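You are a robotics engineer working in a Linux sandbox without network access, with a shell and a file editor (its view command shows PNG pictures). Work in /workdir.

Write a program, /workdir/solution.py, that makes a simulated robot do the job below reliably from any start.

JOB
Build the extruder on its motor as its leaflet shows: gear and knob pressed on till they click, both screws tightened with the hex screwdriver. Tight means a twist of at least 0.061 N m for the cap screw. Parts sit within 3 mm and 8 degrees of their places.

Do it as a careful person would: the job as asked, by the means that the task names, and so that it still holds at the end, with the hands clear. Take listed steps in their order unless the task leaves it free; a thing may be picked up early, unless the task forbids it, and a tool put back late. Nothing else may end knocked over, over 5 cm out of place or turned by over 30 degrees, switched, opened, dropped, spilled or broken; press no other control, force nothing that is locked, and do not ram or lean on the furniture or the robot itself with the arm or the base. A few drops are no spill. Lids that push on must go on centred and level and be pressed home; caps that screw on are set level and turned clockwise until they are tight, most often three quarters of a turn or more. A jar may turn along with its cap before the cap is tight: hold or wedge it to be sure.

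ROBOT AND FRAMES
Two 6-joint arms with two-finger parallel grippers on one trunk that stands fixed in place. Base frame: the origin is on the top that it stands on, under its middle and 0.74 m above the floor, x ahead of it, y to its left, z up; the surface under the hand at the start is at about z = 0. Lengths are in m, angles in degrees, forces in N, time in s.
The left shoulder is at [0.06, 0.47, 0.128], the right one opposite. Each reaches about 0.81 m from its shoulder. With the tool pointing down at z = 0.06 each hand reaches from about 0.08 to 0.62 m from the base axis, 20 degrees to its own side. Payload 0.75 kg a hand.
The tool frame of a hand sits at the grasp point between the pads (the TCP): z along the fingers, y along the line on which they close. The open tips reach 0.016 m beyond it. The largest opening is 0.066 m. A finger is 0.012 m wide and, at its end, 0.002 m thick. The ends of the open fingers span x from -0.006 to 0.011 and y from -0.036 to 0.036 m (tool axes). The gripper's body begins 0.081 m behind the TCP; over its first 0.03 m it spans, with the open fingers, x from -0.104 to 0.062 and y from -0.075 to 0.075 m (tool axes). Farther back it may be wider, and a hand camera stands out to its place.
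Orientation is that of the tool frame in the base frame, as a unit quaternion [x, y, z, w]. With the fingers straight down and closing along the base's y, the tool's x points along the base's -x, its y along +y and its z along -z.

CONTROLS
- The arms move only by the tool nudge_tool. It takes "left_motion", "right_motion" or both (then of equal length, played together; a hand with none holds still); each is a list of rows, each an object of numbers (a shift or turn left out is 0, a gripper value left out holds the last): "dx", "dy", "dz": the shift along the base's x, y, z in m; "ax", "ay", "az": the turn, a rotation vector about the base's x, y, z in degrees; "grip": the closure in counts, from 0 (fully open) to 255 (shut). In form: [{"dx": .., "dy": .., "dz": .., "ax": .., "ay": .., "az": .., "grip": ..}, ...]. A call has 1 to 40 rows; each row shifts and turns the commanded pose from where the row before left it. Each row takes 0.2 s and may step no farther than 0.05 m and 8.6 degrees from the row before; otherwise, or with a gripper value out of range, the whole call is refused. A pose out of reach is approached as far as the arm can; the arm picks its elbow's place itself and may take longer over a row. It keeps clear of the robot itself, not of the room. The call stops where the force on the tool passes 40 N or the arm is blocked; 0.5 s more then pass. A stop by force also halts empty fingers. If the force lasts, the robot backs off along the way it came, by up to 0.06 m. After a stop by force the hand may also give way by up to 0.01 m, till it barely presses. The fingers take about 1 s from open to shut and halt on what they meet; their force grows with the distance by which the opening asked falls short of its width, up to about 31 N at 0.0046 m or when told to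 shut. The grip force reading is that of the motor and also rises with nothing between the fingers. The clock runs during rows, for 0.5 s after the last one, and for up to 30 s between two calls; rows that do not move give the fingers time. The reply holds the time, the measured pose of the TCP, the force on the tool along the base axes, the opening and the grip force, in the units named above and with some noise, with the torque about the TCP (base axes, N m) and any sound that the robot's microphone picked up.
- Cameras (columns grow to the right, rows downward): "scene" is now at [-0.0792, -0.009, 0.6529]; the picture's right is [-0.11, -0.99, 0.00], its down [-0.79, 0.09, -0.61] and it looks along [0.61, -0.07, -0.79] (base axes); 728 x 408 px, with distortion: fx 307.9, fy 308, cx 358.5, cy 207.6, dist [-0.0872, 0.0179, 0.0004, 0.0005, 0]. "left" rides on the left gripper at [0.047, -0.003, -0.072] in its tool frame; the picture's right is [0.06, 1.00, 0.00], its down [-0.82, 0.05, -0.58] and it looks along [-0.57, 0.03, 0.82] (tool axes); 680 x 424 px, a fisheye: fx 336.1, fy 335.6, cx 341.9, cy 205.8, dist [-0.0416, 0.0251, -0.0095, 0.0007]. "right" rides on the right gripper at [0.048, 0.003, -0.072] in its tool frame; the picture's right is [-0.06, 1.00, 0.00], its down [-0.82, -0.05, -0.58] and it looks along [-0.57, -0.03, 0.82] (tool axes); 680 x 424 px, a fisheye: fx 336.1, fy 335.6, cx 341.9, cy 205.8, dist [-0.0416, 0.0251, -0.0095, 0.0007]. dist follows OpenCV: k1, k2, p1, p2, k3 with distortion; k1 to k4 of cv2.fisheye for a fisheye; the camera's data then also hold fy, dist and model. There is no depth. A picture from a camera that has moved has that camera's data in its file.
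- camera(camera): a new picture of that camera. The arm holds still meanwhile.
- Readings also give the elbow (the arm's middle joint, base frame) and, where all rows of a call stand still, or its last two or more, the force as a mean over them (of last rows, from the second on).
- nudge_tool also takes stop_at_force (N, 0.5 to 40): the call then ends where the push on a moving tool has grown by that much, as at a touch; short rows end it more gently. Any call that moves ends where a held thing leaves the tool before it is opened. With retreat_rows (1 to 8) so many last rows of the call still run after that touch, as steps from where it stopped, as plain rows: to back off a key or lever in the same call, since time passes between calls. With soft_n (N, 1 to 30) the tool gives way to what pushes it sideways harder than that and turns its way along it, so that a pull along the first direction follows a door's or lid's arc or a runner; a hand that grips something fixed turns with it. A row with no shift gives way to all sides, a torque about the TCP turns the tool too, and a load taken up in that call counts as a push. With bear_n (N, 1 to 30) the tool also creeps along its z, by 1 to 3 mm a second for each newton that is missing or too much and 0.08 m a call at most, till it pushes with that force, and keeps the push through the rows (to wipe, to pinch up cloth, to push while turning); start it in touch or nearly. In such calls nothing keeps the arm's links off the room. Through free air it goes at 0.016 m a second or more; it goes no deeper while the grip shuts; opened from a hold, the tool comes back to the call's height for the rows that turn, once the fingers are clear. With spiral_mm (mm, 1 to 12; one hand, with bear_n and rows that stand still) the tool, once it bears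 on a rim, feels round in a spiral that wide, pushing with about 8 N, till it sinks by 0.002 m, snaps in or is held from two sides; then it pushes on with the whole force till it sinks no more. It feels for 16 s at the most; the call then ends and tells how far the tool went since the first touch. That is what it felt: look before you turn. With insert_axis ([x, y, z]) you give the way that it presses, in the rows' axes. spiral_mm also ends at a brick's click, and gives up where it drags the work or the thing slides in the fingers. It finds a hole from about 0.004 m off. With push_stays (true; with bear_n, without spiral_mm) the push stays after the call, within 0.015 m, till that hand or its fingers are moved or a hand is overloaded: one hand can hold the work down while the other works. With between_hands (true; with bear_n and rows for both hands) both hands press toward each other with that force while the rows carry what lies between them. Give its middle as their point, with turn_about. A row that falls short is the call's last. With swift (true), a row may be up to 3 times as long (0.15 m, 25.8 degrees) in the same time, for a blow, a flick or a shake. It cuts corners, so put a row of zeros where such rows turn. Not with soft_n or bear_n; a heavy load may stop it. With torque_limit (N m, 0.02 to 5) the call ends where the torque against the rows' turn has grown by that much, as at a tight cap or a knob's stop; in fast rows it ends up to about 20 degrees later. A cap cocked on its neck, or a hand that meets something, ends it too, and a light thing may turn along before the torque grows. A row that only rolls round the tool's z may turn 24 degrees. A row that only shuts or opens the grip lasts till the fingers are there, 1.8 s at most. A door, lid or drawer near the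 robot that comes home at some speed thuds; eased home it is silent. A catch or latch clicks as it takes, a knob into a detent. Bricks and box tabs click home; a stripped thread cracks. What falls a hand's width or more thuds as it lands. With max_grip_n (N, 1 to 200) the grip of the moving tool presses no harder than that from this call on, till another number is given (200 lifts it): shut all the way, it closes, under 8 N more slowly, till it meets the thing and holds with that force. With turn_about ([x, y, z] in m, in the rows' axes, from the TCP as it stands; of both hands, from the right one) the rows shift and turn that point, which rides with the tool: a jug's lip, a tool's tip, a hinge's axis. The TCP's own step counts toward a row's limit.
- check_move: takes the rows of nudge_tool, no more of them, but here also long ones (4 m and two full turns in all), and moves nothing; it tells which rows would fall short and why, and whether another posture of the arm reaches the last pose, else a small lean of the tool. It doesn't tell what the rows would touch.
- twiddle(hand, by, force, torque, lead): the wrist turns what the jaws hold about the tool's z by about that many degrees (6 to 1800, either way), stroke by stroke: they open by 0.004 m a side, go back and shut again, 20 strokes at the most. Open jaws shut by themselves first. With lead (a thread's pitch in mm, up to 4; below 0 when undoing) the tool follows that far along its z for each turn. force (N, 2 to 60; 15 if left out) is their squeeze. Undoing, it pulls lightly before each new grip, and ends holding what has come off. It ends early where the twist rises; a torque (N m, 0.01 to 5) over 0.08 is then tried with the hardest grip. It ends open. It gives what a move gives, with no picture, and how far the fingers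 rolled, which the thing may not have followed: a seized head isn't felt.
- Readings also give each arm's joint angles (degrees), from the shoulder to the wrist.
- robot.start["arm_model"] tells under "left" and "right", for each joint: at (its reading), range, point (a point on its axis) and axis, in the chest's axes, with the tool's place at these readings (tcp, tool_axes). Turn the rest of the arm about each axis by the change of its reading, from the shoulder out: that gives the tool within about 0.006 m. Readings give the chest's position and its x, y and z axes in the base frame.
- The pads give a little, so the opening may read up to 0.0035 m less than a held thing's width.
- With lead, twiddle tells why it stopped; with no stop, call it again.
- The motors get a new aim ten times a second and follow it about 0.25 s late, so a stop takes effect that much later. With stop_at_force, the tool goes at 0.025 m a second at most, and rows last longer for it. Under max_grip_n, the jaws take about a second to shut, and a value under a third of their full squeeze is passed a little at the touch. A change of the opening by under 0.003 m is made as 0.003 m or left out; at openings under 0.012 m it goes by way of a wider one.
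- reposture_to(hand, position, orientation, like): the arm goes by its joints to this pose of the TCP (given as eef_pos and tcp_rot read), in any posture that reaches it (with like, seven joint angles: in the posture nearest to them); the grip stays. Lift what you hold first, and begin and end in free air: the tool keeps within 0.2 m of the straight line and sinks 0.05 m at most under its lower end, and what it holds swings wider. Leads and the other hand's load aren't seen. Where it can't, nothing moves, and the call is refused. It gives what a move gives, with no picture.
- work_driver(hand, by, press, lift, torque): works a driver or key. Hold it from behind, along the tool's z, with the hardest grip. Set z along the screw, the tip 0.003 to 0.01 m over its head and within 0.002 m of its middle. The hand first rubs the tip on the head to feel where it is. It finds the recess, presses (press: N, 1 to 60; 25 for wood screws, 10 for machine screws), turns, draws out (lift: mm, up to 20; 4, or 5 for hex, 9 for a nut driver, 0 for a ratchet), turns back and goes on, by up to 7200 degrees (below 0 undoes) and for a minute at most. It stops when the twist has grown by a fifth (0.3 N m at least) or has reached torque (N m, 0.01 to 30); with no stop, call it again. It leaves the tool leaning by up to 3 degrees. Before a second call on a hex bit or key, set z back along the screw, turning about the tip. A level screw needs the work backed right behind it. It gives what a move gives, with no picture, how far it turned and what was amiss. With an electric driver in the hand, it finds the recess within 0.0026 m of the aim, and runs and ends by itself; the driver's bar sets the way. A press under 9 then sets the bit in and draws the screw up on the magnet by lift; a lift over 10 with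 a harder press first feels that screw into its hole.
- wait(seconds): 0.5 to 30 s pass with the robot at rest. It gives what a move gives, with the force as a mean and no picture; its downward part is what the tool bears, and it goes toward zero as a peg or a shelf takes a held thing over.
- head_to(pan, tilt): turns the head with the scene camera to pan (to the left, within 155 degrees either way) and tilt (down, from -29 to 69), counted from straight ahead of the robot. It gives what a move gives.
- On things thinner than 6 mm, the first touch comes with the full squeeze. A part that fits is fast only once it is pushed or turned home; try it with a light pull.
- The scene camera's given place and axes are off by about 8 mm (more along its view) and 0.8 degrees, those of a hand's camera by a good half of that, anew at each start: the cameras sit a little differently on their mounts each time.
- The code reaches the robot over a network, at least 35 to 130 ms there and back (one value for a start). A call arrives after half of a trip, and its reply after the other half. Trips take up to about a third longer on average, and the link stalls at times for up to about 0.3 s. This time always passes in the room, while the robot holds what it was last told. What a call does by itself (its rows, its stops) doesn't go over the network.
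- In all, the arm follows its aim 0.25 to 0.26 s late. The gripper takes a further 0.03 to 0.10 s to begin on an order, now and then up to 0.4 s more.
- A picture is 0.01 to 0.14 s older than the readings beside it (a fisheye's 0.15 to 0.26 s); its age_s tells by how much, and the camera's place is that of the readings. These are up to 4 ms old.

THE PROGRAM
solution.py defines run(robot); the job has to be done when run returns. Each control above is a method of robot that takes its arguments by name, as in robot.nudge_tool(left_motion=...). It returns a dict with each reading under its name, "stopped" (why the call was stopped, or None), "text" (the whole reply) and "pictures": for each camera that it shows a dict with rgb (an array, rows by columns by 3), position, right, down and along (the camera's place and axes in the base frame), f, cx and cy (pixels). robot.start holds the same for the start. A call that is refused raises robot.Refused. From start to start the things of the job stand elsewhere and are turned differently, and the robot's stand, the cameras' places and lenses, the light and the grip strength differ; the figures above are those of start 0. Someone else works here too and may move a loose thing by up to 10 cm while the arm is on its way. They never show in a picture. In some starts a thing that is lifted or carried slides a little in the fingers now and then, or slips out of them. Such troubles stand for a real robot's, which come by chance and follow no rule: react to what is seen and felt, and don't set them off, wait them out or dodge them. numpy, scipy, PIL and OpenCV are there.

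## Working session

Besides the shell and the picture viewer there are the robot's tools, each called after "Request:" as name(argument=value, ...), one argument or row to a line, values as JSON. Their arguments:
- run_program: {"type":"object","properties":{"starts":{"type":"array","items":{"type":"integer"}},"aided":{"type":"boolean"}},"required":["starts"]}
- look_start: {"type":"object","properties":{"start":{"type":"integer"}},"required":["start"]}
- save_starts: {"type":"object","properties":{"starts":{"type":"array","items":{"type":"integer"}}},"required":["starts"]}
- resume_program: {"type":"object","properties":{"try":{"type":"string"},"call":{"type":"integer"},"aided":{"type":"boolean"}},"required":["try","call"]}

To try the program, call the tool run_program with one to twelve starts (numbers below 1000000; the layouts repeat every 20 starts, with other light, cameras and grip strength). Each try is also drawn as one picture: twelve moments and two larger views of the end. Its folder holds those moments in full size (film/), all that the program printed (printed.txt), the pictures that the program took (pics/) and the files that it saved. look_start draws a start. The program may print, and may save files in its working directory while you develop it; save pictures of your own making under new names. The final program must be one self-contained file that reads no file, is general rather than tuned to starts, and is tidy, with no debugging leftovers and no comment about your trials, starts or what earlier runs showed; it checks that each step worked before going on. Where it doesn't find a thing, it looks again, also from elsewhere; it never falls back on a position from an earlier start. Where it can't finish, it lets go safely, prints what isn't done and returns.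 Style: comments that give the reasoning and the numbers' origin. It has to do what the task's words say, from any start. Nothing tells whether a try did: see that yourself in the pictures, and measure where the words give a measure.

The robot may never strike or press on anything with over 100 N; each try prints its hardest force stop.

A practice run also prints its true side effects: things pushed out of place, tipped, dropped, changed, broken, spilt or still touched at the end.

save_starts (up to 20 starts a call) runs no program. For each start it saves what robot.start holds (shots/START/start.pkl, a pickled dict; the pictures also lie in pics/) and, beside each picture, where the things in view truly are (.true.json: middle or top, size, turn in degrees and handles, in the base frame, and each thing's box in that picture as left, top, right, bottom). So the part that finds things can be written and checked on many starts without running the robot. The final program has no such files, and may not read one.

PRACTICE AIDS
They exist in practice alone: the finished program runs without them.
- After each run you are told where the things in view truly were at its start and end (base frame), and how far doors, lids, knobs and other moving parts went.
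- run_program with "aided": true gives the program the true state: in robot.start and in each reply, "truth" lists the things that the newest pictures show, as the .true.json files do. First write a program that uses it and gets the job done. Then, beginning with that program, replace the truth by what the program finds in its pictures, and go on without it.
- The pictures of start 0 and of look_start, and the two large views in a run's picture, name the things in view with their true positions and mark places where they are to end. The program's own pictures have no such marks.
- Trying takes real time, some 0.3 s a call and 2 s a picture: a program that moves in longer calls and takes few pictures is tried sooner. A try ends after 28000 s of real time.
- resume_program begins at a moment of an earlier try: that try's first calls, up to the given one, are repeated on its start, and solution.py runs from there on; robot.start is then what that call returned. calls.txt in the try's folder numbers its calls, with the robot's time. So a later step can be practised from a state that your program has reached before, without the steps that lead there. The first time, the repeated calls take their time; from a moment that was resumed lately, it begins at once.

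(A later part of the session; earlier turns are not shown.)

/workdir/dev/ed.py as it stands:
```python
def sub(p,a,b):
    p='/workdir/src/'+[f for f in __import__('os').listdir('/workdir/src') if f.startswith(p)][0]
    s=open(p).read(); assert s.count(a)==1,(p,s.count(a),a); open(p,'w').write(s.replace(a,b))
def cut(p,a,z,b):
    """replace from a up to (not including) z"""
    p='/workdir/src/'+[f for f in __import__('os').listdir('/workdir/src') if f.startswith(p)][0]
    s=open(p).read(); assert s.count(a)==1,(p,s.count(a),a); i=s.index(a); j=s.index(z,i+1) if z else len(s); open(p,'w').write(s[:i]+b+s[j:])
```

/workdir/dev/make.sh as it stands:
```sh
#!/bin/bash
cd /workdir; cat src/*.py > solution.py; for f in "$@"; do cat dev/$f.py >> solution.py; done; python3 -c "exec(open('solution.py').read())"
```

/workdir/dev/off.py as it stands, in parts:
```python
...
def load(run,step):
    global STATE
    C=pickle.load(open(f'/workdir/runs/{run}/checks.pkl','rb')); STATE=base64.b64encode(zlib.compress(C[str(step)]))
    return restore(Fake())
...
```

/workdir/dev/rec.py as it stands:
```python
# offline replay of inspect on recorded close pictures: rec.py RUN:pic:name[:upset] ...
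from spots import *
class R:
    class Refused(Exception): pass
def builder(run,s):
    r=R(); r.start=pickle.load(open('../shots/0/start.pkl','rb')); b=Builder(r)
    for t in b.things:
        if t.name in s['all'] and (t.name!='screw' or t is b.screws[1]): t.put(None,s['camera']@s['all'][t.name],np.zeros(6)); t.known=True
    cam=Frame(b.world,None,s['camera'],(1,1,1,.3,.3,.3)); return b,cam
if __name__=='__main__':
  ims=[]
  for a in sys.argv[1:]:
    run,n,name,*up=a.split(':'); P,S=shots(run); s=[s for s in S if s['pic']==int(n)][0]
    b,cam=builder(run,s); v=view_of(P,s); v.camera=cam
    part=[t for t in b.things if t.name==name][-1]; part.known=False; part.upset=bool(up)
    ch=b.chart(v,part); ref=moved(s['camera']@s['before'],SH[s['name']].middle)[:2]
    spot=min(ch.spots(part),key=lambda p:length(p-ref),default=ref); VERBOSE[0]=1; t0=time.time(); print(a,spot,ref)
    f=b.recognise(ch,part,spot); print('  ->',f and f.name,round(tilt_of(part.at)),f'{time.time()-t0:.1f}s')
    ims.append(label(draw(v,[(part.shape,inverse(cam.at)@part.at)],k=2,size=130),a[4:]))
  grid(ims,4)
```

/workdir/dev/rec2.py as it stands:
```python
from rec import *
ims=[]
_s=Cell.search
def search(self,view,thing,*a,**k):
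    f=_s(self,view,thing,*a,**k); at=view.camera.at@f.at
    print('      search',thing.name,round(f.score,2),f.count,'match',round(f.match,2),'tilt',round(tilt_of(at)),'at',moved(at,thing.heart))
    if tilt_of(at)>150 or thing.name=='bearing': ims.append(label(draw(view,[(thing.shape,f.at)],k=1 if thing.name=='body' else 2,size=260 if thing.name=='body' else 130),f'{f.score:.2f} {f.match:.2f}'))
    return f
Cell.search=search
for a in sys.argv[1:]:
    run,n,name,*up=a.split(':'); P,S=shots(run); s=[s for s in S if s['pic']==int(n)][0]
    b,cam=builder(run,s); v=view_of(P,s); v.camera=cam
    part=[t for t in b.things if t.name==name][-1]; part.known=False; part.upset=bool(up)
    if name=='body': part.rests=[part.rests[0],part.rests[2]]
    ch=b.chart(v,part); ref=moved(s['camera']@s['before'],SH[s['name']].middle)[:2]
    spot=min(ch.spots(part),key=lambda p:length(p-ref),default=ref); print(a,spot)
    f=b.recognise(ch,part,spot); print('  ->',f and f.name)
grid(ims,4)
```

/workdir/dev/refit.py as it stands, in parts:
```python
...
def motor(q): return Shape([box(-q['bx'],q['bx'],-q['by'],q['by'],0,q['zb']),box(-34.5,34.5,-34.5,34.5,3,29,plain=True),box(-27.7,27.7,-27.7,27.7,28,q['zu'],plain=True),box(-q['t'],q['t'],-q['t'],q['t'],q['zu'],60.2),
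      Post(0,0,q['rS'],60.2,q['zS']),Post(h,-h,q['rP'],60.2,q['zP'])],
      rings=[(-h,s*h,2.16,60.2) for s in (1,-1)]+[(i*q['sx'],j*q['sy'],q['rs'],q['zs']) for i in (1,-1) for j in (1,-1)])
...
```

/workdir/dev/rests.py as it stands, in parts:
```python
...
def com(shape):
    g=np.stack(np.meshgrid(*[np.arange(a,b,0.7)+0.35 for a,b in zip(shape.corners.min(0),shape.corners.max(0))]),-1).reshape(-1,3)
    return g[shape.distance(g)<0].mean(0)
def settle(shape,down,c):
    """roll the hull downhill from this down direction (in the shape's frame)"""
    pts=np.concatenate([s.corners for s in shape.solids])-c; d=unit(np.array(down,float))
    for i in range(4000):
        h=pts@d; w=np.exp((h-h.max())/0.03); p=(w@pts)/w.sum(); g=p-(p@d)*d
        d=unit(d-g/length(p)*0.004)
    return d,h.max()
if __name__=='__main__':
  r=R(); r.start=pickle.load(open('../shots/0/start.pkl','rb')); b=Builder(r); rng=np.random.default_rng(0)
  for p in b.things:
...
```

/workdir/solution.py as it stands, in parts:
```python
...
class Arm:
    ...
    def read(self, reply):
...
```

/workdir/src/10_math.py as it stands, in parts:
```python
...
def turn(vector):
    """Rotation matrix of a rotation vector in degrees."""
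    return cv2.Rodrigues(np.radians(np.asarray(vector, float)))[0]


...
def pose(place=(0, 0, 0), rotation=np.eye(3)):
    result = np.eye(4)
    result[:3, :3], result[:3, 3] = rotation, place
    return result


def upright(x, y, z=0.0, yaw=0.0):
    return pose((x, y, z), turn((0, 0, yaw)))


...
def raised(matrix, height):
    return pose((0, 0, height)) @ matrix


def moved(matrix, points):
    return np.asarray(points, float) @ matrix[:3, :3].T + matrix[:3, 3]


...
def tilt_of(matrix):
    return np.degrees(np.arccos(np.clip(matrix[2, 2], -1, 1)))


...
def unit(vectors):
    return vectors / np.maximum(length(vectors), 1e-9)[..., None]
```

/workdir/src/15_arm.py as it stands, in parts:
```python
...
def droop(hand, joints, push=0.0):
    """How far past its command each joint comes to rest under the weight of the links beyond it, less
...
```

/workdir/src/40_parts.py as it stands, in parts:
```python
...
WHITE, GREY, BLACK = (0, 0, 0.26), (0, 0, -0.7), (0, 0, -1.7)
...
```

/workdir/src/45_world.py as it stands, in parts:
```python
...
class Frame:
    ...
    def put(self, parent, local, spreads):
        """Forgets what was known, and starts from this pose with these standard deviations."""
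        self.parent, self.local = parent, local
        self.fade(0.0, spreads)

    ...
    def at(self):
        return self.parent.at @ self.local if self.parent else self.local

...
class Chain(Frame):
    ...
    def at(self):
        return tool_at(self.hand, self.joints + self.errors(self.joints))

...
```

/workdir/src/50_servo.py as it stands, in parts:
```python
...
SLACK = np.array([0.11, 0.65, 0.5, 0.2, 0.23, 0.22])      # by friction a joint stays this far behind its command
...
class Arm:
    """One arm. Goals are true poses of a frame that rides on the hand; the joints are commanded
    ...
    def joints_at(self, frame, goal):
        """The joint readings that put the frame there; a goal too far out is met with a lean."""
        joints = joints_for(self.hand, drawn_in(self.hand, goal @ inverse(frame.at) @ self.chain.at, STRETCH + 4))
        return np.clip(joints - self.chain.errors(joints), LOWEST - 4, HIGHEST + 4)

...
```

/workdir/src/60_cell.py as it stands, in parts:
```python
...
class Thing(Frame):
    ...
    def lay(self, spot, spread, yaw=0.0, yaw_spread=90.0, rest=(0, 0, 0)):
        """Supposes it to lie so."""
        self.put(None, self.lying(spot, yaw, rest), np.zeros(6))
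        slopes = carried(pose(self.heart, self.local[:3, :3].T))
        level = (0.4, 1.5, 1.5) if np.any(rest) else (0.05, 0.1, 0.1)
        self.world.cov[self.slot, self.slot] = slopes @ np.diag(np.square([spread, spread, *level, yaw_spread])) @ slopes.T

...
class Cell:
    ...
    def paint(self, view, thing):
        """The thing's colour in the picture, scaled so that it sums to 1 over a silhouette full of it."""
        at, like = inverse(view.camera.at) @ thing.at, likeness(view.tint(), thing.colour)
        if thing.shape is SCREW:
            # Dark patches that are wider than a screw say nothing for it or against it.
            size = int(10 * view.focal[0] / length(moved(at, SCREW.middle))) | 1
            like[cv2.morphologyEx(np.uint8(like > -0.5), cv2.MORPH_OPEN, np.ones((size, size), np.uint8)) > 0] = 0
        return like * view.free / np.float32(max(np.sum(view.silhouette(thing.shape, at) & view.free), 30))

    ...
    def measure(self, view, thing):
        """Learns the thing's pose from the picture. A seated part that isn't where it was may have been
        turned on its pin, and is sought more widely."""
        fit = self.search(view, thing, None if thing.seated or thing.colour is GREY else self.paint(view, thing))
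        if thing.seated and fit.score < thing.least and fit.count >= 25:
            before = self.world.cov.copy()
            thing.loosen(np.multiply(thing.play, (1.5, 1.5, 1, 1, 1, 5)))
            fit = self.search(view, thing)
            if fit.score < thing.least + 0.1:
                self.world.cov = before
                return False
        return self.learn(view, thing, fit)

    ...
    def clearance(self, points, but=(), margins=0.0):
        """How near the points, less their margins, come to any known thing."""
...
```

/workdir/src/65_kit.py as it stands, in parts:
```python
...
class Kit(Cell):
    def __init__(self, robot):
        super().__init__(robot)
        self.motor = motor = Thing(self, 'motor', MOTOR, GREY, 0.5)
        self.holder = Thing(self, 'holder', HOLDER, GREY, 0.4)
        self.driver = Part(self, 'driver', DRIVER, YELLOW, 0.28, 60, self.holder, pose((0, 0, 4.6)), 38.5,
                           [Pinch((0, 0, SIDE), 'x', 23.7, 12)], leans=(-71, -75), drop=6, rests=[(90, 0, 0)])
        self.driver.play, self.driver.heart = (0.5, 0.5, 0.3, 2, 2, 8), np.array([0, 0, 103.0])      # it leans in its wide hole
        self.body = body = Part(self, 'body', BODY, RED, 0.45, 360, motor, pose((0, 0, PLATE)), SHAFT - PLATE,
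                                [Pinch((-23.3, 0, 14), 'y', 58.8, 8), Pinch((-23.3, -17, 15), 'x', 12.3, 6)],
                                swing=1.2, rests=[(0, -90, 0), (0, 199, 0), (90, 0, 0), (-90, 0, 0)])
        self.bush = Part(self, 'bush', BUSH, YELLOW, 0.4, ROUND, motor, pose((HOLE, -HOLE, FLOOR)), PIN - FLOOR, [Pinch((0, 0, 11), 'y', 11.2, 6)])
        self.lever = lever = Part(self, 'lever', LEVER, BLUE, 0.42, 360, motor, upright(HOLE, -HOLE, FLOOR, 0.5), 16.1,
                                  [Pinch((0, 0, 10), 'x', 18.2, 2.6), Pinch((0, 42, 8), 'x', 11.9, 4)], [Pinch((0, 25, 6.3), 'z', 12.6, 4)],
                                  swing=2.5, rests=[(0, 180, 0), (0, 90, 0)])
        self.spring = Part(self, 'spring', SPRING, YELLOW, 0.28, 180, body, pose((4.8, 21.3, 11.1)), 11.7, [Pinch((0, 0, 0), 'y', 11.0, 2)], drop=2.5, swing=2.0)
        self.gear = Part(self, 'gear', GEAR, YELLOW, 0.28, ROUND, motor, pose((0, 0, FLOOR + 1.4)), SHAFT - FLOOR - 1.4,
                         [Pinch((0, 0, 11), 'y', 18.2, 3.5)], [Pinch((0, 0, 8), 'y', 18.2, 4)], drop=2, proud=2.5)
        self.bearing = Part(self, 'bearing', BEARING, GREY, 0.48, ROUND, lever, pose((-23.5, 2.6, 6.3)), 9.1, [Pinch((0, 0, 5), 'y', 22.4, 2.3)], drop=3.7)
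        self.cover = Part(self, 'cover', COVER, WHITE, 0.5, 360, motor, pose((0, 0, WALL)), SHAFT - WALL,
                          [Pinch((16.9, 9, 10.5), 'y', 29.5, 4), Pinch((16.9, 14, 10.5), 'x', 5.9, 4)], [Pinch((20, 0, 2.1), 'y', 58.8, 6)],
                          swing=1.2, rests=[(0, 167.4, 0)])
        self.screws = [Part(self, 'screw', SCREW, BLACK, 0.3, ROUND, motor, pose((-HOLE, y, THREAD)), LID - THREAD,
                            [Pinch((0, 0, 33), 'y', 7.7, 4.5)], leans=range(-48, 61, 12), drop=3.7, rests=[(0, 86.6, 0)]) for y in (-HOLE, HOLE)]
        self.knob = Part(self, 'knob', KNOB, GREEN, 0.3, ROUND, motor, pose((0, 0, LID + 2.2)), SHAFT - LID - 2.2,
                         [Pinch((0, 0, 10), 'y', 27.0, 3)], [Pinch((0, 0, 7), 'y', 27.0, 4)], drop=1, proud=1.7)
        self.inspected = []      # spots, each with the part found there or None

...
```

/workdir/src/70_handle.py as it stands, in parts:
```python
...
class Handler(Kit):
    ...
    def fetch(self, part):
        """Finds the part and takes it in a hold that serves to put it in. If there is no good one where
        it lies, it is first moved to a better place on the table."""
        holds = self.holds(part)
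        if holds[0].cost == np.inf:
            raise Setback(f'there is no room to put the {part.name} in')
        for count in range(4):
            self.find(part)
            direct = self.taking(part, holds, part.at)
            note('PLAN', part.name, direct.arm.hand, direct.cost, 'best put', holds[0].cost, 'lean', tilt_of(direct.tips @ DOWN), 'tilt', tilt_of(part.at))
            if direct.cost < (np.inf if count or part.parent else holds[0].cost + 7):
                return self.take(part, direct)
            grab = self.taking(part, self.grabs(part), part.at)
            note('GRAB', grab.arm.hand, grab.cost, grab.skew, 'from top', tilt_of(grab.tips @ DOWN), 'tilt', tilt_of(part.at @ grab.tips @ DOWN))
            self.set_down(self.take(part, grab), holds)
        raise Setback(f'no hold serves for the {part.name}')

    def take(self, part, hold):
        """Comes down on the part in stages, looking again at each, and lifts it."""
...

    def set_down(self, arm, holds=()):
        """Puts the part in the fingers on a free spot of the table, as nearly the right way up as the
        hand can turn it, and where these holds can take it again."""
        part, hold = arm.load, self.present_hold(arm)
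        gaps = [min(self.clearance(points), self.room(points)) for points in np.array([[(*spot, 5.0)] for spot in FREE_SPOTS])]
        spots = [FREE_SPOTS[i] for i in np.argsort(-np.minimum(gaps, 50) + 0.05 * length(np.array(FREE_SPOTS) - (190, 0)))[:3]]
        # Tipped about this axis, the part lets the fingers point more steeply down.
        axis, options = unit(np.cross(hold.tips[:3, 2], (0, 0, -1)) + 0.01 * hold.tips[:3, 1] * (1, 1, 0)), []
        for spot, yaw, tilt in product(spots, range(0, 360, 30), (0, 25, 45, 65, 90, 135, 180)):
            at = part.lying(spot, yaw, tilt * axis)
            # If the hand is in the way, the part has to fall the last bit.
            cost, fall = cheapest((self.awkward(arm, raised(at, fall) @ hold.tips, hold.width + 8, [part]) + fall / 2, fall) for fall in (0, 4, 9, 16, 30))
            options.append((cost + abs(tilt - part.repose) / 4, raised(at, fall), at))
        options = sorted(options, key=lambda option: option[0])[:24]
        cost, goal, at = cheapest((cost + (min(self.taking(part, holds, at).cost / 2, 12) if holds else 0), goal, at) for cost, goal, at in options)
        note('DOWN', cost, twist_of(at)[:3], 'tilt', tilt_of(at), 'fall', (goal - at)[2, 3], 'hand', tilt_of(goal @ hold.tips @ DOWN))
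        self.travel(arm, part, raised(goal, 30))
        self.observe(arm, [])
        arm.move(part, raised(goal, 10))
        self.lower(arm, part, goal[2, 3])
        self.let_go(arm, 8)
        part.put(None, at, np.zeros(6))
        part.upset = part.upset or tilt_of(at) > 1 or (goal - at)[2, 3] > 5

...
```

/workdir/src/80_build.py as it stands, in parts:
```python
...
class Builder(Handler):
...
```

```bash
cd /workdir/dev && python3 - <<'E'
from ed import *
sub('65',"(0, 199, 0)","(0, 161, 0)")
sub('65',"(0, 167.4, 0)","(0, 192.6, 0)")
sub('65',"rests=[(0, 180, 0), (0, 90, 0)])","rests=[(0, 180, 0), (-4, 90, 0), (-33, -84, 0)])")
sub('60',"""        \"\"\"The thing's colour in the picture, scaled so that it sums to 1 over a silhouette full of it.\"\"\"
""","""        \"\"\"The thing's colour in the picture, scaled so that it sums to 1 over a silhouette full of it.
        Grey is no guide, as shadows have it too.\"\"\"
        if thing.colour is GREY:
            return None
""")
sub('60',"None if thing.seated or thing.colour is GREY else self.paint(view, thing)","None if thing.seated else self.paint(view, thing)")
E
grep -n "self.paint(" ../src/*.py; cat > tumble.py <<'E'
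# dry run of fetch for tumbled parts: ideal robot, parts roll to rest when let go
from rests import *
def send(self,commands,turning=7.5,**k):
    for c in commands: self.joints=self.chain.joints=c+droop(self.hand,c)-self.way*SLACK; self.command=c
Arm.send=send; Arm.rest=lambda s,t:None; Arm.anchor=lambda s:None
def open_to(s,w): s.width=w if w>0 else WIDTH[0]
WIDTH=[0]; Arm.open_to=open_to
Cell.observe=lambda s,arm,things,view=None:things+[arm.load]
Cell.travel=lambda s,arm,frame,goal,**k:arm.send([arm.joints_at(frame,goal)])
_g=Handler.grasp
def grasp(s,part,hold): WIDTH[0]=hold.width-1; _g(s,part,hold)
Handler.grasp=grasp
COM={}; TRAIL=[]
def rest_of(p,at,rng):
    c=COM.setdefault(p.name,com(p.shape)) if p.name not in COM else COM[p.name]
    d0=-at[2,:3]; d,_=settle(p.shape,d0+0.02*rng.normal(size=3),c)
    ax=np.cross(d,d0); R_=at[:3,:3]@turn(unit(ax+1e-9)*np.degrees(np.arccos(np.clip(d@d0,-1,1))))
    t=pose(rotation=R_); t=pose((*(moved(at,c)-moved(t,c))[:2],-moved(t,np.concatenate([s.corners for s in p.shape.solids]))[:,2].min()))@t
    if p.name in('bush','bearing') and tilt_of(t)>170: t=t@pose(p.heart)@pose(rotation=turn((0,180,0)))@pose(-p.heart)
    return t
def find(s,p):
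    p.put(None,rest_of(p,p.at,RNG),np.zeros(6)); TRAIL.append(round(tilt_of(p.at)))
Kit.find=find; RNG=np.random.default_rng(int(sys.argv[1]))
ORDER=['body','bush','lever','spring','gear','bearing','cover','screw','driver','knob']
def note(*a):
    if a[0]=='DOWN': TRAIL.append(f'>{a[4]:.0f}/{a[6]:.0f}')
    if a[0]=='GRAB': TRAIL.append(f'g{a[7]:.0f}')
import lib; lib.note=note
for name in sys.argv[2:] or ORDER:
    for k in range(6):
        r=R(); r.start=pickle.load(open('../shots/0/start.pkl','rb')); b=Builder(r)
        m=[(290,-80),(340,-30),(340,70),(290,20),(290,-130)][RNG.integers(5)]
        b.motor.put(None,upright(*m),np.zeros(6)); b.holder.put(None,upright(m[0]+55,m[1]-250),np.zeros(6)); b.motor.known=b.holder.known=True
        for p in b.things:
            if isinstance(p,Part) and (ORDER.index(p.name)<ORDER.index(name) or p is b.driver): p.put(p.base,p.seat,np.zeros(6)); p.known=True; p.seated=p is not b.driver
        p=[t for t in b.things if t.name==name][0]; rests=p.rests[1:]+[(0,180,0)]*(name in('gear','knob'))
        rest=rests[k%len(rests)]
        while True:
            spot=np.array([RNG.uniform(150,400),RNG.uniform(-250,250)]); p.known=False
            if b.clearance(np.array([[*spot,5.0]]))>min(49,p.shape.radius+12): break
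        p.lay(spot,0,RNG.uniform(0,360),0,rest); p.known=p.upset=True; p.seated=False; TRAIL.clear(); t0=time.time()
        try: b.fetch(p); res='ok'
        except (Setback,Unfinished) as e: res='FAIL '+str(e)
        print(name,m,spot.round(),*TRAIL,res,f'{time.time()-t0:.0f}s',flush=True)
E
(python3 tumble.py 1 body bush lever spring gear > t1.txt 2>&1 &  python3 tumble.py 2 bearing cover screw driver knob > t2.txt 2>&1; wait); cat t1.txt t2.txt
```

```text
../src/60_cell.py:139:        fit = self.search(view, thing, None if thing.seated else self.paint(view, thing))
../src/60_cell.py:154:        paint = 0.4 * self.paint(view, part) if part.shape in (BODY, LEVER, SCREW, KNOB, DRIVER) else None
../src/65_kit.py:219:        fit = self.search(view, part, self.paint(view, part))
../src/65_kit.py:253:            merit = self.learn(view, part, self.search(view, part, self.paint(view, part)))
body (340, 70) [157. 127.] 90 g6 >25/4 0 ok 1s
body (340, 70) [ 201. -119.] 161 g21 >90/0 161 g21 >90/0 161 g21 >90/0 161 g21 >90/0 FAIL no hold serves for the body 3s
body (340, -30) [166.  71.] 90 g17 >25/0 0 ok 1s
body (290, 20) [187. 160.] 90 g46 >0/0 0 ok 1s
body (290, 20) [ 219. -246.] 90 g6 >25/4 0 ok 1s
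body (290, -130) [ 391. -175.] 161 g11 >135/0 161 g21 >65/0 0 ok 1s
bush (340, -30) [ 342. -144.] 90 g22 >25/4 0 ok 1s
bush (340, -30) [195. -52.] 90 g22 >25/4 0 ok 1s
bush (340, 70) [258. 184.] 90 g38 >0/0 0 ok 2s
bush (290, 20) [ 214. -213.] 90 g38 >0/0 0 ok 2s
bush (340, 70) [297. 170.] 90 g7 >45/0 90 g14 >25/0 0 ok 3s
bush (340, 70) [299. 209.] 90 g22 >25/0 0 ok 2s
lever (340, -30) [224. 134.] 179 g32 >65/9 0 ok 1s
lever (290, 20) [ 248. -134.] 90 g4 >45/4 0 ok 1s
lever (290, -80) [ 385. -149.] 90 g1 >45/0 0 ok 1s
lever (340, -30) [154.  -3.] 179 g24 >90/4 90 g4 >45/0 0 ok 2s
lever (340, -30) [241. 130.] 90 g3 >45/4 0 ok 1s
lever (290, 20) [247. 146.] 90 g1 >45/0 0 ok 1s
spring (340, 70) [ 303. -233.] 90 g6 >25/9 11 ok 1s
spring (290, -80) [186. 109.] 90 g14 >45/0 11 ok 1s
spring (290, -130) [389. 148.] 90 g38 >0/4 11 ok 1s
spring (290, -130) [ 216. -106.] 90 g2 >65/0 90 g38 >0/4 11 ok 2s
spring (340, -30) [204. -43.] 90 g22 >25/0 11 ok 1s
spring (290, -80) [391. 127.] 90 g22 >25/4 11 ok 1s
gear (290, -80) [ 179. -193.] 90 g22 >25/0 0 ok 2s
gear (290, 20) [379.  85.] 180 g40 >90/0 90 g30 >25/0 0 ok 4s
gear (290, 20) [219.  25.] 90 g30 >25/0 0 ok 2s
gear (290, -80) [246.  30.] 180 g40 >90/0 90 g30 >25/0 0 ok 4s
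gear (290, 20) [151. -67.] 90 g30 >25/0 0 ok 2s
gear (290, -130) [221. 162.] 180 g40 >90/0 90 g30 >25/0 0 ok 3s
bearing (290, -130) [225. 157.] 90 g38 >0/4 0 ok 2s
bearing (340, -30) [ 291. -175.] 90 g38 >25/0 0 ok 2s
bearing (290, -80) [236.   6.] 90 g7 >25/9 0 ok 1s
bearing (290, -80) [ 176. -149.] 90 g38 >25/0 0 ok 2s
bearing (340, 70) [260. 196.] 90 g38 >25/0 0 ok 2s
bearing (290, -130) [ 175. -231.] 90 g25 >25/4 0 ok 1s
cover (290, -80) [ 193. -159.] 167 g3 >135/0 168 g12 >135/0 168 g20 >90/4 90 g14 >45/0 FAIL no hold serves for the cover 4s
cover (290, 20) [277. 232.] 167 g51 >65/0 0 ok 1s
cover (290, -80) [ 224. -245.] 168 g36 >90/0 90 g14 >45/0 0 ok 2s
cover (290, -80) [ 187. -145.] 167 g3 >135/0 167 g11 >135/0 168 g20 >90/4 90 g14 >45/0 FAIL no hold serves for the cover 4s
cover (290, -80) [376. 183.] 168 g28 >90/0 90 g14 >45/0 0 ok 2s
cover (290, 20) [394.  53.] 167 g3 >90/0 90 g30 >25/0 0 ok 2s
screw (290, -80) [214. -17.] 87 g6 >90/0 87 ok 1s
screw (290, -130) [267.  44.] 87 g6 >90/0 87 ok 1s
screw (290, -80) [328. 119.] 87 g6 >90/0 87 ok 1s
screw (290, -130) [188.   9.] 87 g6 >90/0 87 ok 1s
screw (290, -80) [357. 231.] 87 g6 >90/0 87 ok 1s
screw (290, -80) [169. 123.] 87 g6 >90/0 87 ok 1s
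driver (340, 70) [198. -13.] 90 ok 0s
driver (340, -30) [318. 117.] 90 g2 >90/0 90 ok 1s
driver (340, -30) [397. 232.] 90 g2 >90/0 90 ok 1s
driver (340, 70) [ 240. -206.] 90 ok 0s
driver (290, -80) [315. 216.] 90 g2 >90/0 90 ok 1s
driver (340, -30) [ 190. -160.] 90 ok 0s
knob (340, 70) [217. 117.] 90 g22 >25/4 0 ok 2s
knob (340, 70) [164. 128.] 180 g40 >90/0 90 ok 2s
knob (340, 70) [ 281. -121.] 90 g46 >25/0 0 ok 3s
knob (340, -30) [261. 105.] 180 g40 >90/0 90 g30 >25/0 0 ok 4s
knob (340, 70) [322. -60.] 90 g22 >25/4 0 ok 3s
knob (290, -130) [263. 111.] 180 g40 >90/0 90 g30 >25/0 0 ok 5s
```

```bash
cd /workdir/dev && python3 - <<'E'
from ed import *
sub('70',"options.append((cost + abs(tilt - part.repose) / 4,","options.append((cost + abs(tilt - part.repose) / 2.5,")
E
sed -i 's/        try: b.fetch(p); res=.ok./        try:\n            try: b.fetch(p)\n            except Setback: b.fetch(p)\n            res="ok"/; s/for k in range(6):/for k in range(int(os.environ.get("N",6))):/; s/rest=rests\[k%len(rests)\]/rest=max(rests,key=length) if os.environ.get("UP") else rests[k%len(rests)]/' tumble.py
(N=22 UP=1 python3 tumble.py 3 body  > t1.txt 2>&1 &  N=14 UP=1 python3 tumble.py 4 cover lever > t2.txt 2>&1; wait); cat t1.txt t2.txt
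```

```text
body (290, -130) [209. 151.] 161 g21 >65/0 0 ok 1s
body (290, -80) [258.  43.] 161 g13 >65/0 0 ok 1s
body (290, -80) [373.  43.] 161 g53 >65/0 0 ok 1s
body (290, -130) [202.  65.] 161 g13 >90/0 161 g13 >90/0 161 g13 >90/0 161 g13 >90/0 161 g13 >90/0 161 g13 >90/0 161 g13 >90/0 161 g13 >90/0 FAIL no hold serves for the body 5s
body (290, -80) [338.  33.] 161 g5 >65/16 0 ok 1s
body (290, 20) [ 242. -208.] 161 g53 >65/0 0 ok 1s
body (340, 70) [163.  90.] 161 g21 >90/0 161 g21 >90/0 161 g21 >90/0 161 g21 >90/0 161 g21 >90/0 161 g21 >90/0 161 g21 >90/0 161 g21 >90/0 FAIL no hold serves for the body 5s
body (290, -130) [287. 211.] 161 g37 >45/4 0 ok 1s
body (290, 20) [192.   6.] 161 g21 >90/0 161 g21 >65/0 0 ok 2s
body (340, -30) [284. 218.] 161 g53 >65/0 0 ok 1s
body (340, -30) [ 297. -163.] 161 g21 >90/0 161 g21 >90/0 161 g21 >90/0 161 g21 >90/0 161 g21 >90/0 161 g21 >90/0 161 g21 >90/0 161 g21 >90/0 FAIL no hold serves for the body 6s
body (290, -80) [342.  93.] 161 g53 >65/0 0 ok 1s
body (340, 70) [157.  18.] 161 g37 >45/4 0 ok 1s
body (340, -30) [367. 188.] 161 g37 >45/4 0 ok 1s
body (290, 20) [190.  -6.] 161 g21 >90/0 161 g13 >90/0 161 g21 >65/0 0 ok 2s
body (290, 20) [375. 191.] 161 g53 >65/0 0 ok 1s
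body (340, -30) [238.  76.] 161 g29 >65/0 0 ok 1s
body (290, 20) [ 187. -244.] 161 g37 >45/4 0 ok 1s
body (340, 70) [202. 189.] 161 g21 >65/0 0 ok 1s
body (290, -130) [275. 213.] 161 g37 >45/4 0 ok 1s
body (290, -80) [277. 165.] 161 g37 >45/4 0 ok 1s
body (290, -130) [309. 117.] 161 g53 >65/0 0 ok 1s
cover (290, 20) [278. 238.] 167 g35 >65/0 0 ok 1s
cover (290, -130) [376. -11.] 167 g19 >90/0 90 g14 >45/0 0 ok 2s
cover (340, -30) [183.  -1.] 168 g28 >90/0 90 g22 >25/0 0 ok 2s
cover (290, 20) [382.  -4.] 168 g44 >65/9 0 ok 1s
cover (290, -130) [391. 192.] 167 g27 >65/0 0 ok 1s
cover (340, -30) [244. -76.] 167 g27 >90/0 90 g14 >25/16 0 ok 2s
cover (340, -30) [170. 144.] 168 g36 >65/0 0 ok 1s
cover (340, -30) [172.  72.] 168 g36 >90/0 90 g22 >25/0 0 ok 2s
cover (290, -130) [178.  84.] 167 g35 >65/0 0 ok 1s
cover (340, 70) [231. 128.] 168 g12 >135/0 168 g20 >90/4 90 g30 >25/0 0 ok 3s
cover (290, 20) [288. 174.] 168 g28 >65/0 0 ok 1s
cover (340, 70) [374. 235.] 167 g19 >90/4 90 g30 >25/0 0 ok 2s
cover (290, 20) [284. 166.] 167 g35 >65/0 0 ok 1s
cover (340, -30) [381.  97.] 168 g4 >90/0 90 g14 >25/16 0 ok 2s
lever (290, -80) [369.  66.] 179 g40 >90/9 90 g4 >45/0 0 ok 2s
lever (290, 20) [155. 233.] 179 g40 >90/0 90 g4 >45/0 0 ok 2s
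lever (290, 20) [297. 195.] 179 g32 >90/0 90 g18 >25/9 0 ok 2s
lever (340, -30) [334. 225.] 179 g40 >90/0 90 ok 1s
lever (340, -30) [223. -13.] 179 g32 >90/0 90 g4 >45/0 0 ok 2s
lever (290, -130) [385. 212.] 179 g40 >90/0 90 ok 1s
lever (340, -30) [212. 213.] 179 g40 >90/0 90 ok 1s
lever (290, -130) [254.  71.] 179 g32 >90/0 90 g18 >25/9 0 ok 2s
lever (340, 70) [233. 134.] 179 g40 >90/0 90 ok 1s
lever (340, -30) [389. 117.] 179 g40 >65/0 0 ok 1s
lever (290, -130) [163. -87.] 179 g24 >135/0 179 g40 >65/0 0 ok 2s
lever (290, -130) [260. 101.] 179 g40 >90/0 90 ok 1s
lever (340, 70) [168. -35.] 179 g24 >90/0 90 g24 >25/0 0 ok 2s
lever (290, -130) [299. 116.] 179 g40 >90/0 90 g18 >25/9 0 ok 2s
```

```bash
cd /workdir/dev && python3 - <<'E'
from ed import *
sub('70',"self.set_down(self.take(part, grab), holds)","self.set_down(self.take(part, grab), holds, 8 * count)")
sub('70','''    def set_down(self, arm, holds=()):
        """Puts the part in the fingers on a free spot of the table, as nearly the right way up as the
        hand can turn it, and where these holds can take it again."""''','''    def set_down(self, arm, holds=(), whim=0.0):
        """Puts the part in the fingers on a free spot of the table, as nearly the right way up as the
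        hand can turn it, and where these holds can take it again. Chance costs of up to the whim keep
        a move that led nowhere from being repeated for ever."""''')
sub('70',"options.append((cost + abs(tilt - part.repose) / 2.5, raised(at, fall), at))","options.append((cost + abs(tilt - part.repose) / 2.5 + whim * np.random.random(), raised(at, fall), at))")
E
(N=40 UP=1 python3 tumble.py 3 body  > t1.txt 2>&1 &  N=4 python3 tumble.py 4 > t2.txt 2>&1; wait); awk 'NF>12' t1.txt; echo;  awk 'NF>13 || /FAIL/' t2.txt; wc -l t1.txt t2.txt; python3 rec2.py 036_start58:84:bearing 036_start29:{27,37,38}:body:1 | grep -v 'tilt 0'
```

```text
body (290, -130) [202.  65.] 161 g13 >90/0 161 g13 >90/0 161 g21 >90/0 161 g13 >90/0 161 g5 >135/0 161 g21 >90/0 161 g5 >135/0 161 g5 >135/0 FAIL no hold serves for the body 5s
body (340, 70) [163.  90.] 161 g21 >90/0 161 g21 >90/0 161 g21 >90/0 161 g5 >135/0 161 g21 >90/0 161 g21 >90/0 161 g21 >90/0 161 g13 >135/0 FAIL no hold serves for the body 5s
body (290, 20) [192.   6.] 161 g21 >90/0 161 g21 >65/0 0 ok 1s
body (340, -30) [ 297. -163.] 161 g21 >90/0 161 g21 >90/0 161 g21 >90/0 161 g21 >90/0 161 g21 >90/0 161 g21 >90/0 161 g29 >90/0 161 g21 >90/0 FAIL no hold serves for the body 6s
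body (290, 20) [190.  -6.] 161 g21 >90/0 161 g13 >90/0 161 g21 >90/0 161 g21 >90/0 161 g21 >90/0 161 g13 >90/0 161 g21 >65/0 0 ok 5s
body (290, -130) [162. -50.] 161 g21 >90/0 161 g21 >90/0 161 g13 >90/0 161 g21 >65/0 0 ok 3s
body (340, -30) [157. 168.] 161 g13 >90/0 161 g13 >90/0 161 g21 >90/0 161 g21 >65/0 0 ok 3s
body (290, 20) [390. 229.] 161 g13 >90/0 161 g21 >65/0 0 ok 2s
body (290, 20) [ 181. -144.] 161 g13 >90/0 161 g13 >90/0 161 g21 >65/0 0 ok 2s
body (340, 70) [ 311. -221.] 161 g11 >135/0 161 g53 >65/0 0 ok 2s
body (290, 20) [ 255. -118.] 161 g21 >90/0 161 g13 >90/0 161 g21 >90/0 161 g21 >90/0 161 g21 >90/0 161 g13 >90/0 161 g21 >90/0 161 g21 >90/0 FAIL no hold serves for the body 6s
body (340, -30) [349. 240.] 161 g13 >90/0 161 g13 >90/9 161 g21 >90/0 161 g21 >90/0 161 g13 >90/0 161 g13 >90/9 161 g21 >90/0 161 g29 >90/0 FAIL no hold serves for the body 5s
body (290, -130) [368.   2.] 161 g21 >90/0 161 g21 >90/0 161 g13 >90/0 161 g21 >90/0 161 g13 >90/0 161 g13 >90/0 161 g21 >65/0 0 ok 4s
body (290, -80) [260.  74.] 161 g21 >90/0 161 g13 >90/0 161 g21 >65/0 0 ok 2s

lever (290, 20) [ 206. -214.] 179 g32 >90/0 90 g30 >25/0 0 ok 2s
lever (290, 20) [178. 198.] 179 g40 >90/0 90 g4 >45/0 0 ok 2s
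cover (340, 70) [232. 129.] 167 g19 >90/4 90 g30 >25/0 0 ok 2s
cover (290, 20) [381. 145.] 167 g19 >90/4 90 g30 >25/0 0 ok 2s
knob (290, 20) [366. 179.] 180 g40 >65/30 90 g30 >25/0 0 ok 4s
knob (340, -30) [247. -79.] 180 g40 >90/0 90 g14 >45/0 0 ok 4s
  40 t1.txt
  40 t2.txt
  80 total
036_start58:84:bearing [230.91 -52.82]
  -> bearing
036_start29:27:body:1 [228.08 266.52]
      search body 0.64 348 match 0.97 tilt 160 at [226.14 269.15   5.01]
      search body 0.63 346 match 0.96 tilt 160 at [226.13 269.16   5.07]
  -> body
036_start29:37:body:1 [228.16 266.09]
      search body 0.76 377 match 0.95 tilt 161 at [227.07 268.42   6.02]
      search body 0.76 377 match 0.95 tilt 161 at [227.07 268.42   6.02]
  -> body
036_start29:38:body:1 [229.18 265.3 ]
      search body 0.65 345 match 0.97 tilt 161 at [227.09 268.17   5.96]
      search body 0.65 345 match 0.96 tilt 161 at [227.09 268.17   5.95]
  -> body
```

View /workdir/dev/a.png

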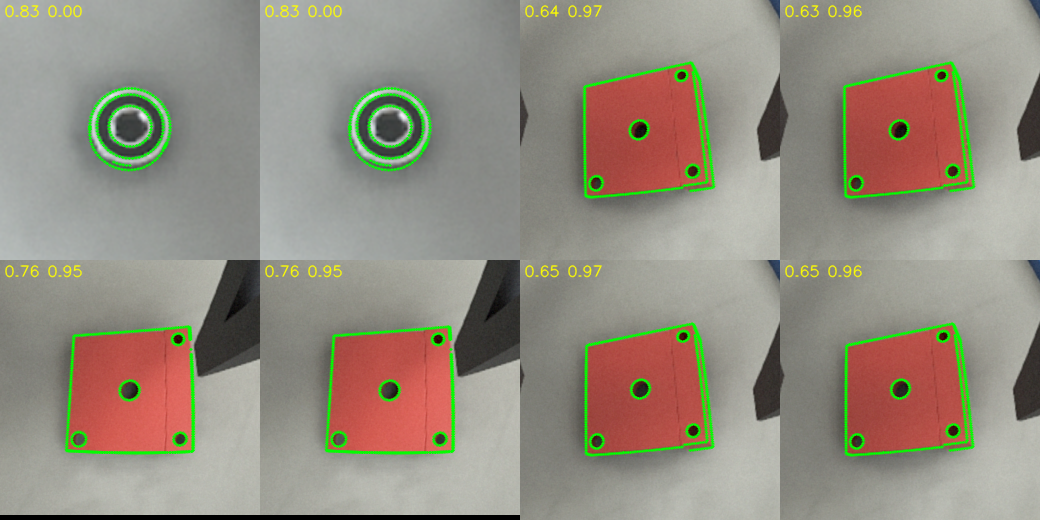

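```bash
cd /workdir/dev && python3 - <<'E'
from ed import *
sub('70',"self.set_down(self.take(part, grab), holds, 8 * count)","self.set_down(self.take(part, grab), holds, anyhow=count == 2)")
sub('70',"holds=(), whim=0.0):","holds=(), anyhow=False):")
sub('70',"""again. Chance costs of up to the whim keep
        a move that led nowhere from being repeated for ever.\"\"\"""","""again. Or anyhow, in any pose that it can
        reach, so that a move that leads nowhere isn't repeated for ever.\"\"\"""")
sub('70',"options.append((cost + abs(tilt - part.repose) / 2.5 + whim * np.random.random(), raised(at, fall), at))","options.append((cost + (100 * np.random.random() if anyhow else abs(tilt - part.repose) / 2.5), raised(at, fall), at))")
sub('70',"for count in range(4):\n            self.find(part)","for count in range(5):\n            self.find(part)")
E
(N=30 UP=1 python3 tumble.py 3 body  > t1.txt 2>&1 &  N=30 UP=1 python3 tumble.py 5 body > t2.txt 2>&1; wait); awk 'NF>13' t1.txt t2.txt; wc -l t1.txt t2.txt
```

```text
body (290, -130) [202.  65.] 161 g13 >90/0 161 g13 >90/0 161 g13 >135/0 161 g29 >90/0 161 g5 >135/0 161 g21 >90/0 161 g5 >135/0 161 g21 >135/0 161 g53 >65/0 0 ok 6s
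body (340, 70) [302. 235.] 161 g29 >90/0 161 g21 >90/0 161 g21 >135/0 161 g53 >65/0 0 ok 3s
body (290, -80) [297.  85.] 161 g29 >90/0 161 g5 >135/0 161 g21 >135/0 161 g37 >45/4 0 ok 3s
body (340, 70) [278. -48.] 161 g21 >90/0 161 g21 >90/0 161 g21 >135/0 161 g53 >65/0 0 ok 3s
body (340, 70) [ 251. -117.] 161 g13 >90/0 161 g29 >90/0 161 g21 >135/0 161 g21 >90/0 161 g21 >90/0 161 g21 >90/0 161 g21 >90/0 161 g21 >135/0 161 g37 >65/4 0 ok 6s
body (290, -130) [310.  84.] 161 g21 >90/0 161 g21 >90/0 161 g5 >180/4 161 g37 >45/4 0 ok 3s
body (340, 70) [155.  82.] 161 g13 >90/0 161 g21 >90/0 161 g21 >180/4 161 g37 >45/4 0 ok 3s
body (340, 70) [ 212. -139.] 161 g13 >90/0 161 g29 >90/0 161 g21 >135/0 161 g53 >65/0 0 ok 3s
body (340, -30) [242. 226.] 161 g13 >90/0 161 g13 >90/0 161 g21 >135/0 161 g21 >65/0 0 ok 3s
body (340, -30) [270. 229.] 161 g13 >90/0 161 g13 >90/0 161 g21 >135/0 161 g29 >90/0 161 g21 >90/0 161 g21 >90/0 161 g21 >90/0 161 g21 >135/0 161 g37 >45/4 0 ok 6s
body (290, -80) [155.  28.] 161 g5 >135/0 161 g21 >90/0 161 g13 >135/0 161 g5 >135/0 161 g21 >90/0 161 g13 >90/0 161 g13 >90/0 161 g13 >135/0 161 g53 >65/0 0 ok 6s
body (290, -130) [198. -88.] 161 g11 >135/0 161 g21 >65/0 0 ok 2s
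body (290, -130) [215. -10.] 161 g21 >90/0 161 g21 >90/0 161 g5 >135/0 161 g5 >135/0 161 g21 >90/0 161 g5 >135/0 161 g21 >90/0 161 g5 >135/0 161 g21 >90/0 161 g21 >90/0 FAIL no hold serves for the body 7s
body (290, -130) [195. 169.] 161 g21 >90/0 161 g21 >90/0 161 g5 >135/0 161 g21 >90/0 161 g21 >90/0 161 g5 >135/0 161 g21 >90/0 161 g21 >135/0 161 g5 >135/0 161 g21 >90/0 FAIL no hold serves for the body 7s
body (340, 70) [237.  12.] 161 g21 >90/0 161 g21 >90/0 161 g21 >135/0 161 g21 >90/0 161 g21 >90/0 161 g21 >90/0 161 g21 >90/0 161 g21 >135/0 161 g37 >45/4 0 ok 6s
body (290, 20) [173. -97.] 161 g13 >90/0 161 g13 >90/0 161 g21 >65/0 0 ok 2s
body (290, -130) [159.  85.] 161 g29 >90/0 161 g21 >90/0 161 g5 >135/0 161 g21 >90/0 161 g5 >135/0 161 g21 >90/0 161 g5 >135/0 161 g21 >135/0 161 g45 >65/0 0 ok 6s
body (290, -80) [ 162. -198.] 161 g13 >90/0 161 g13 >90/0 161 g13 >135/0 161 g21 >90/0 161 g13 >90/0 161 g13 >90/0 161 g13 >90/0 161 g13 >135/0 161 g29 >90/0 161 g5 >135/0 FAIL no hold serves for the body 7s
  30 t1.txt
  30 t2.txt
  60 total
```

```bash
cd /workdir && dev/make.sh wrap slip && python3 -c "import ast;ast.parse(open('solution.py').read())" && python3 -m pyflakes solution.py 2>/dev/null | head
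```

```text
(no output)
```

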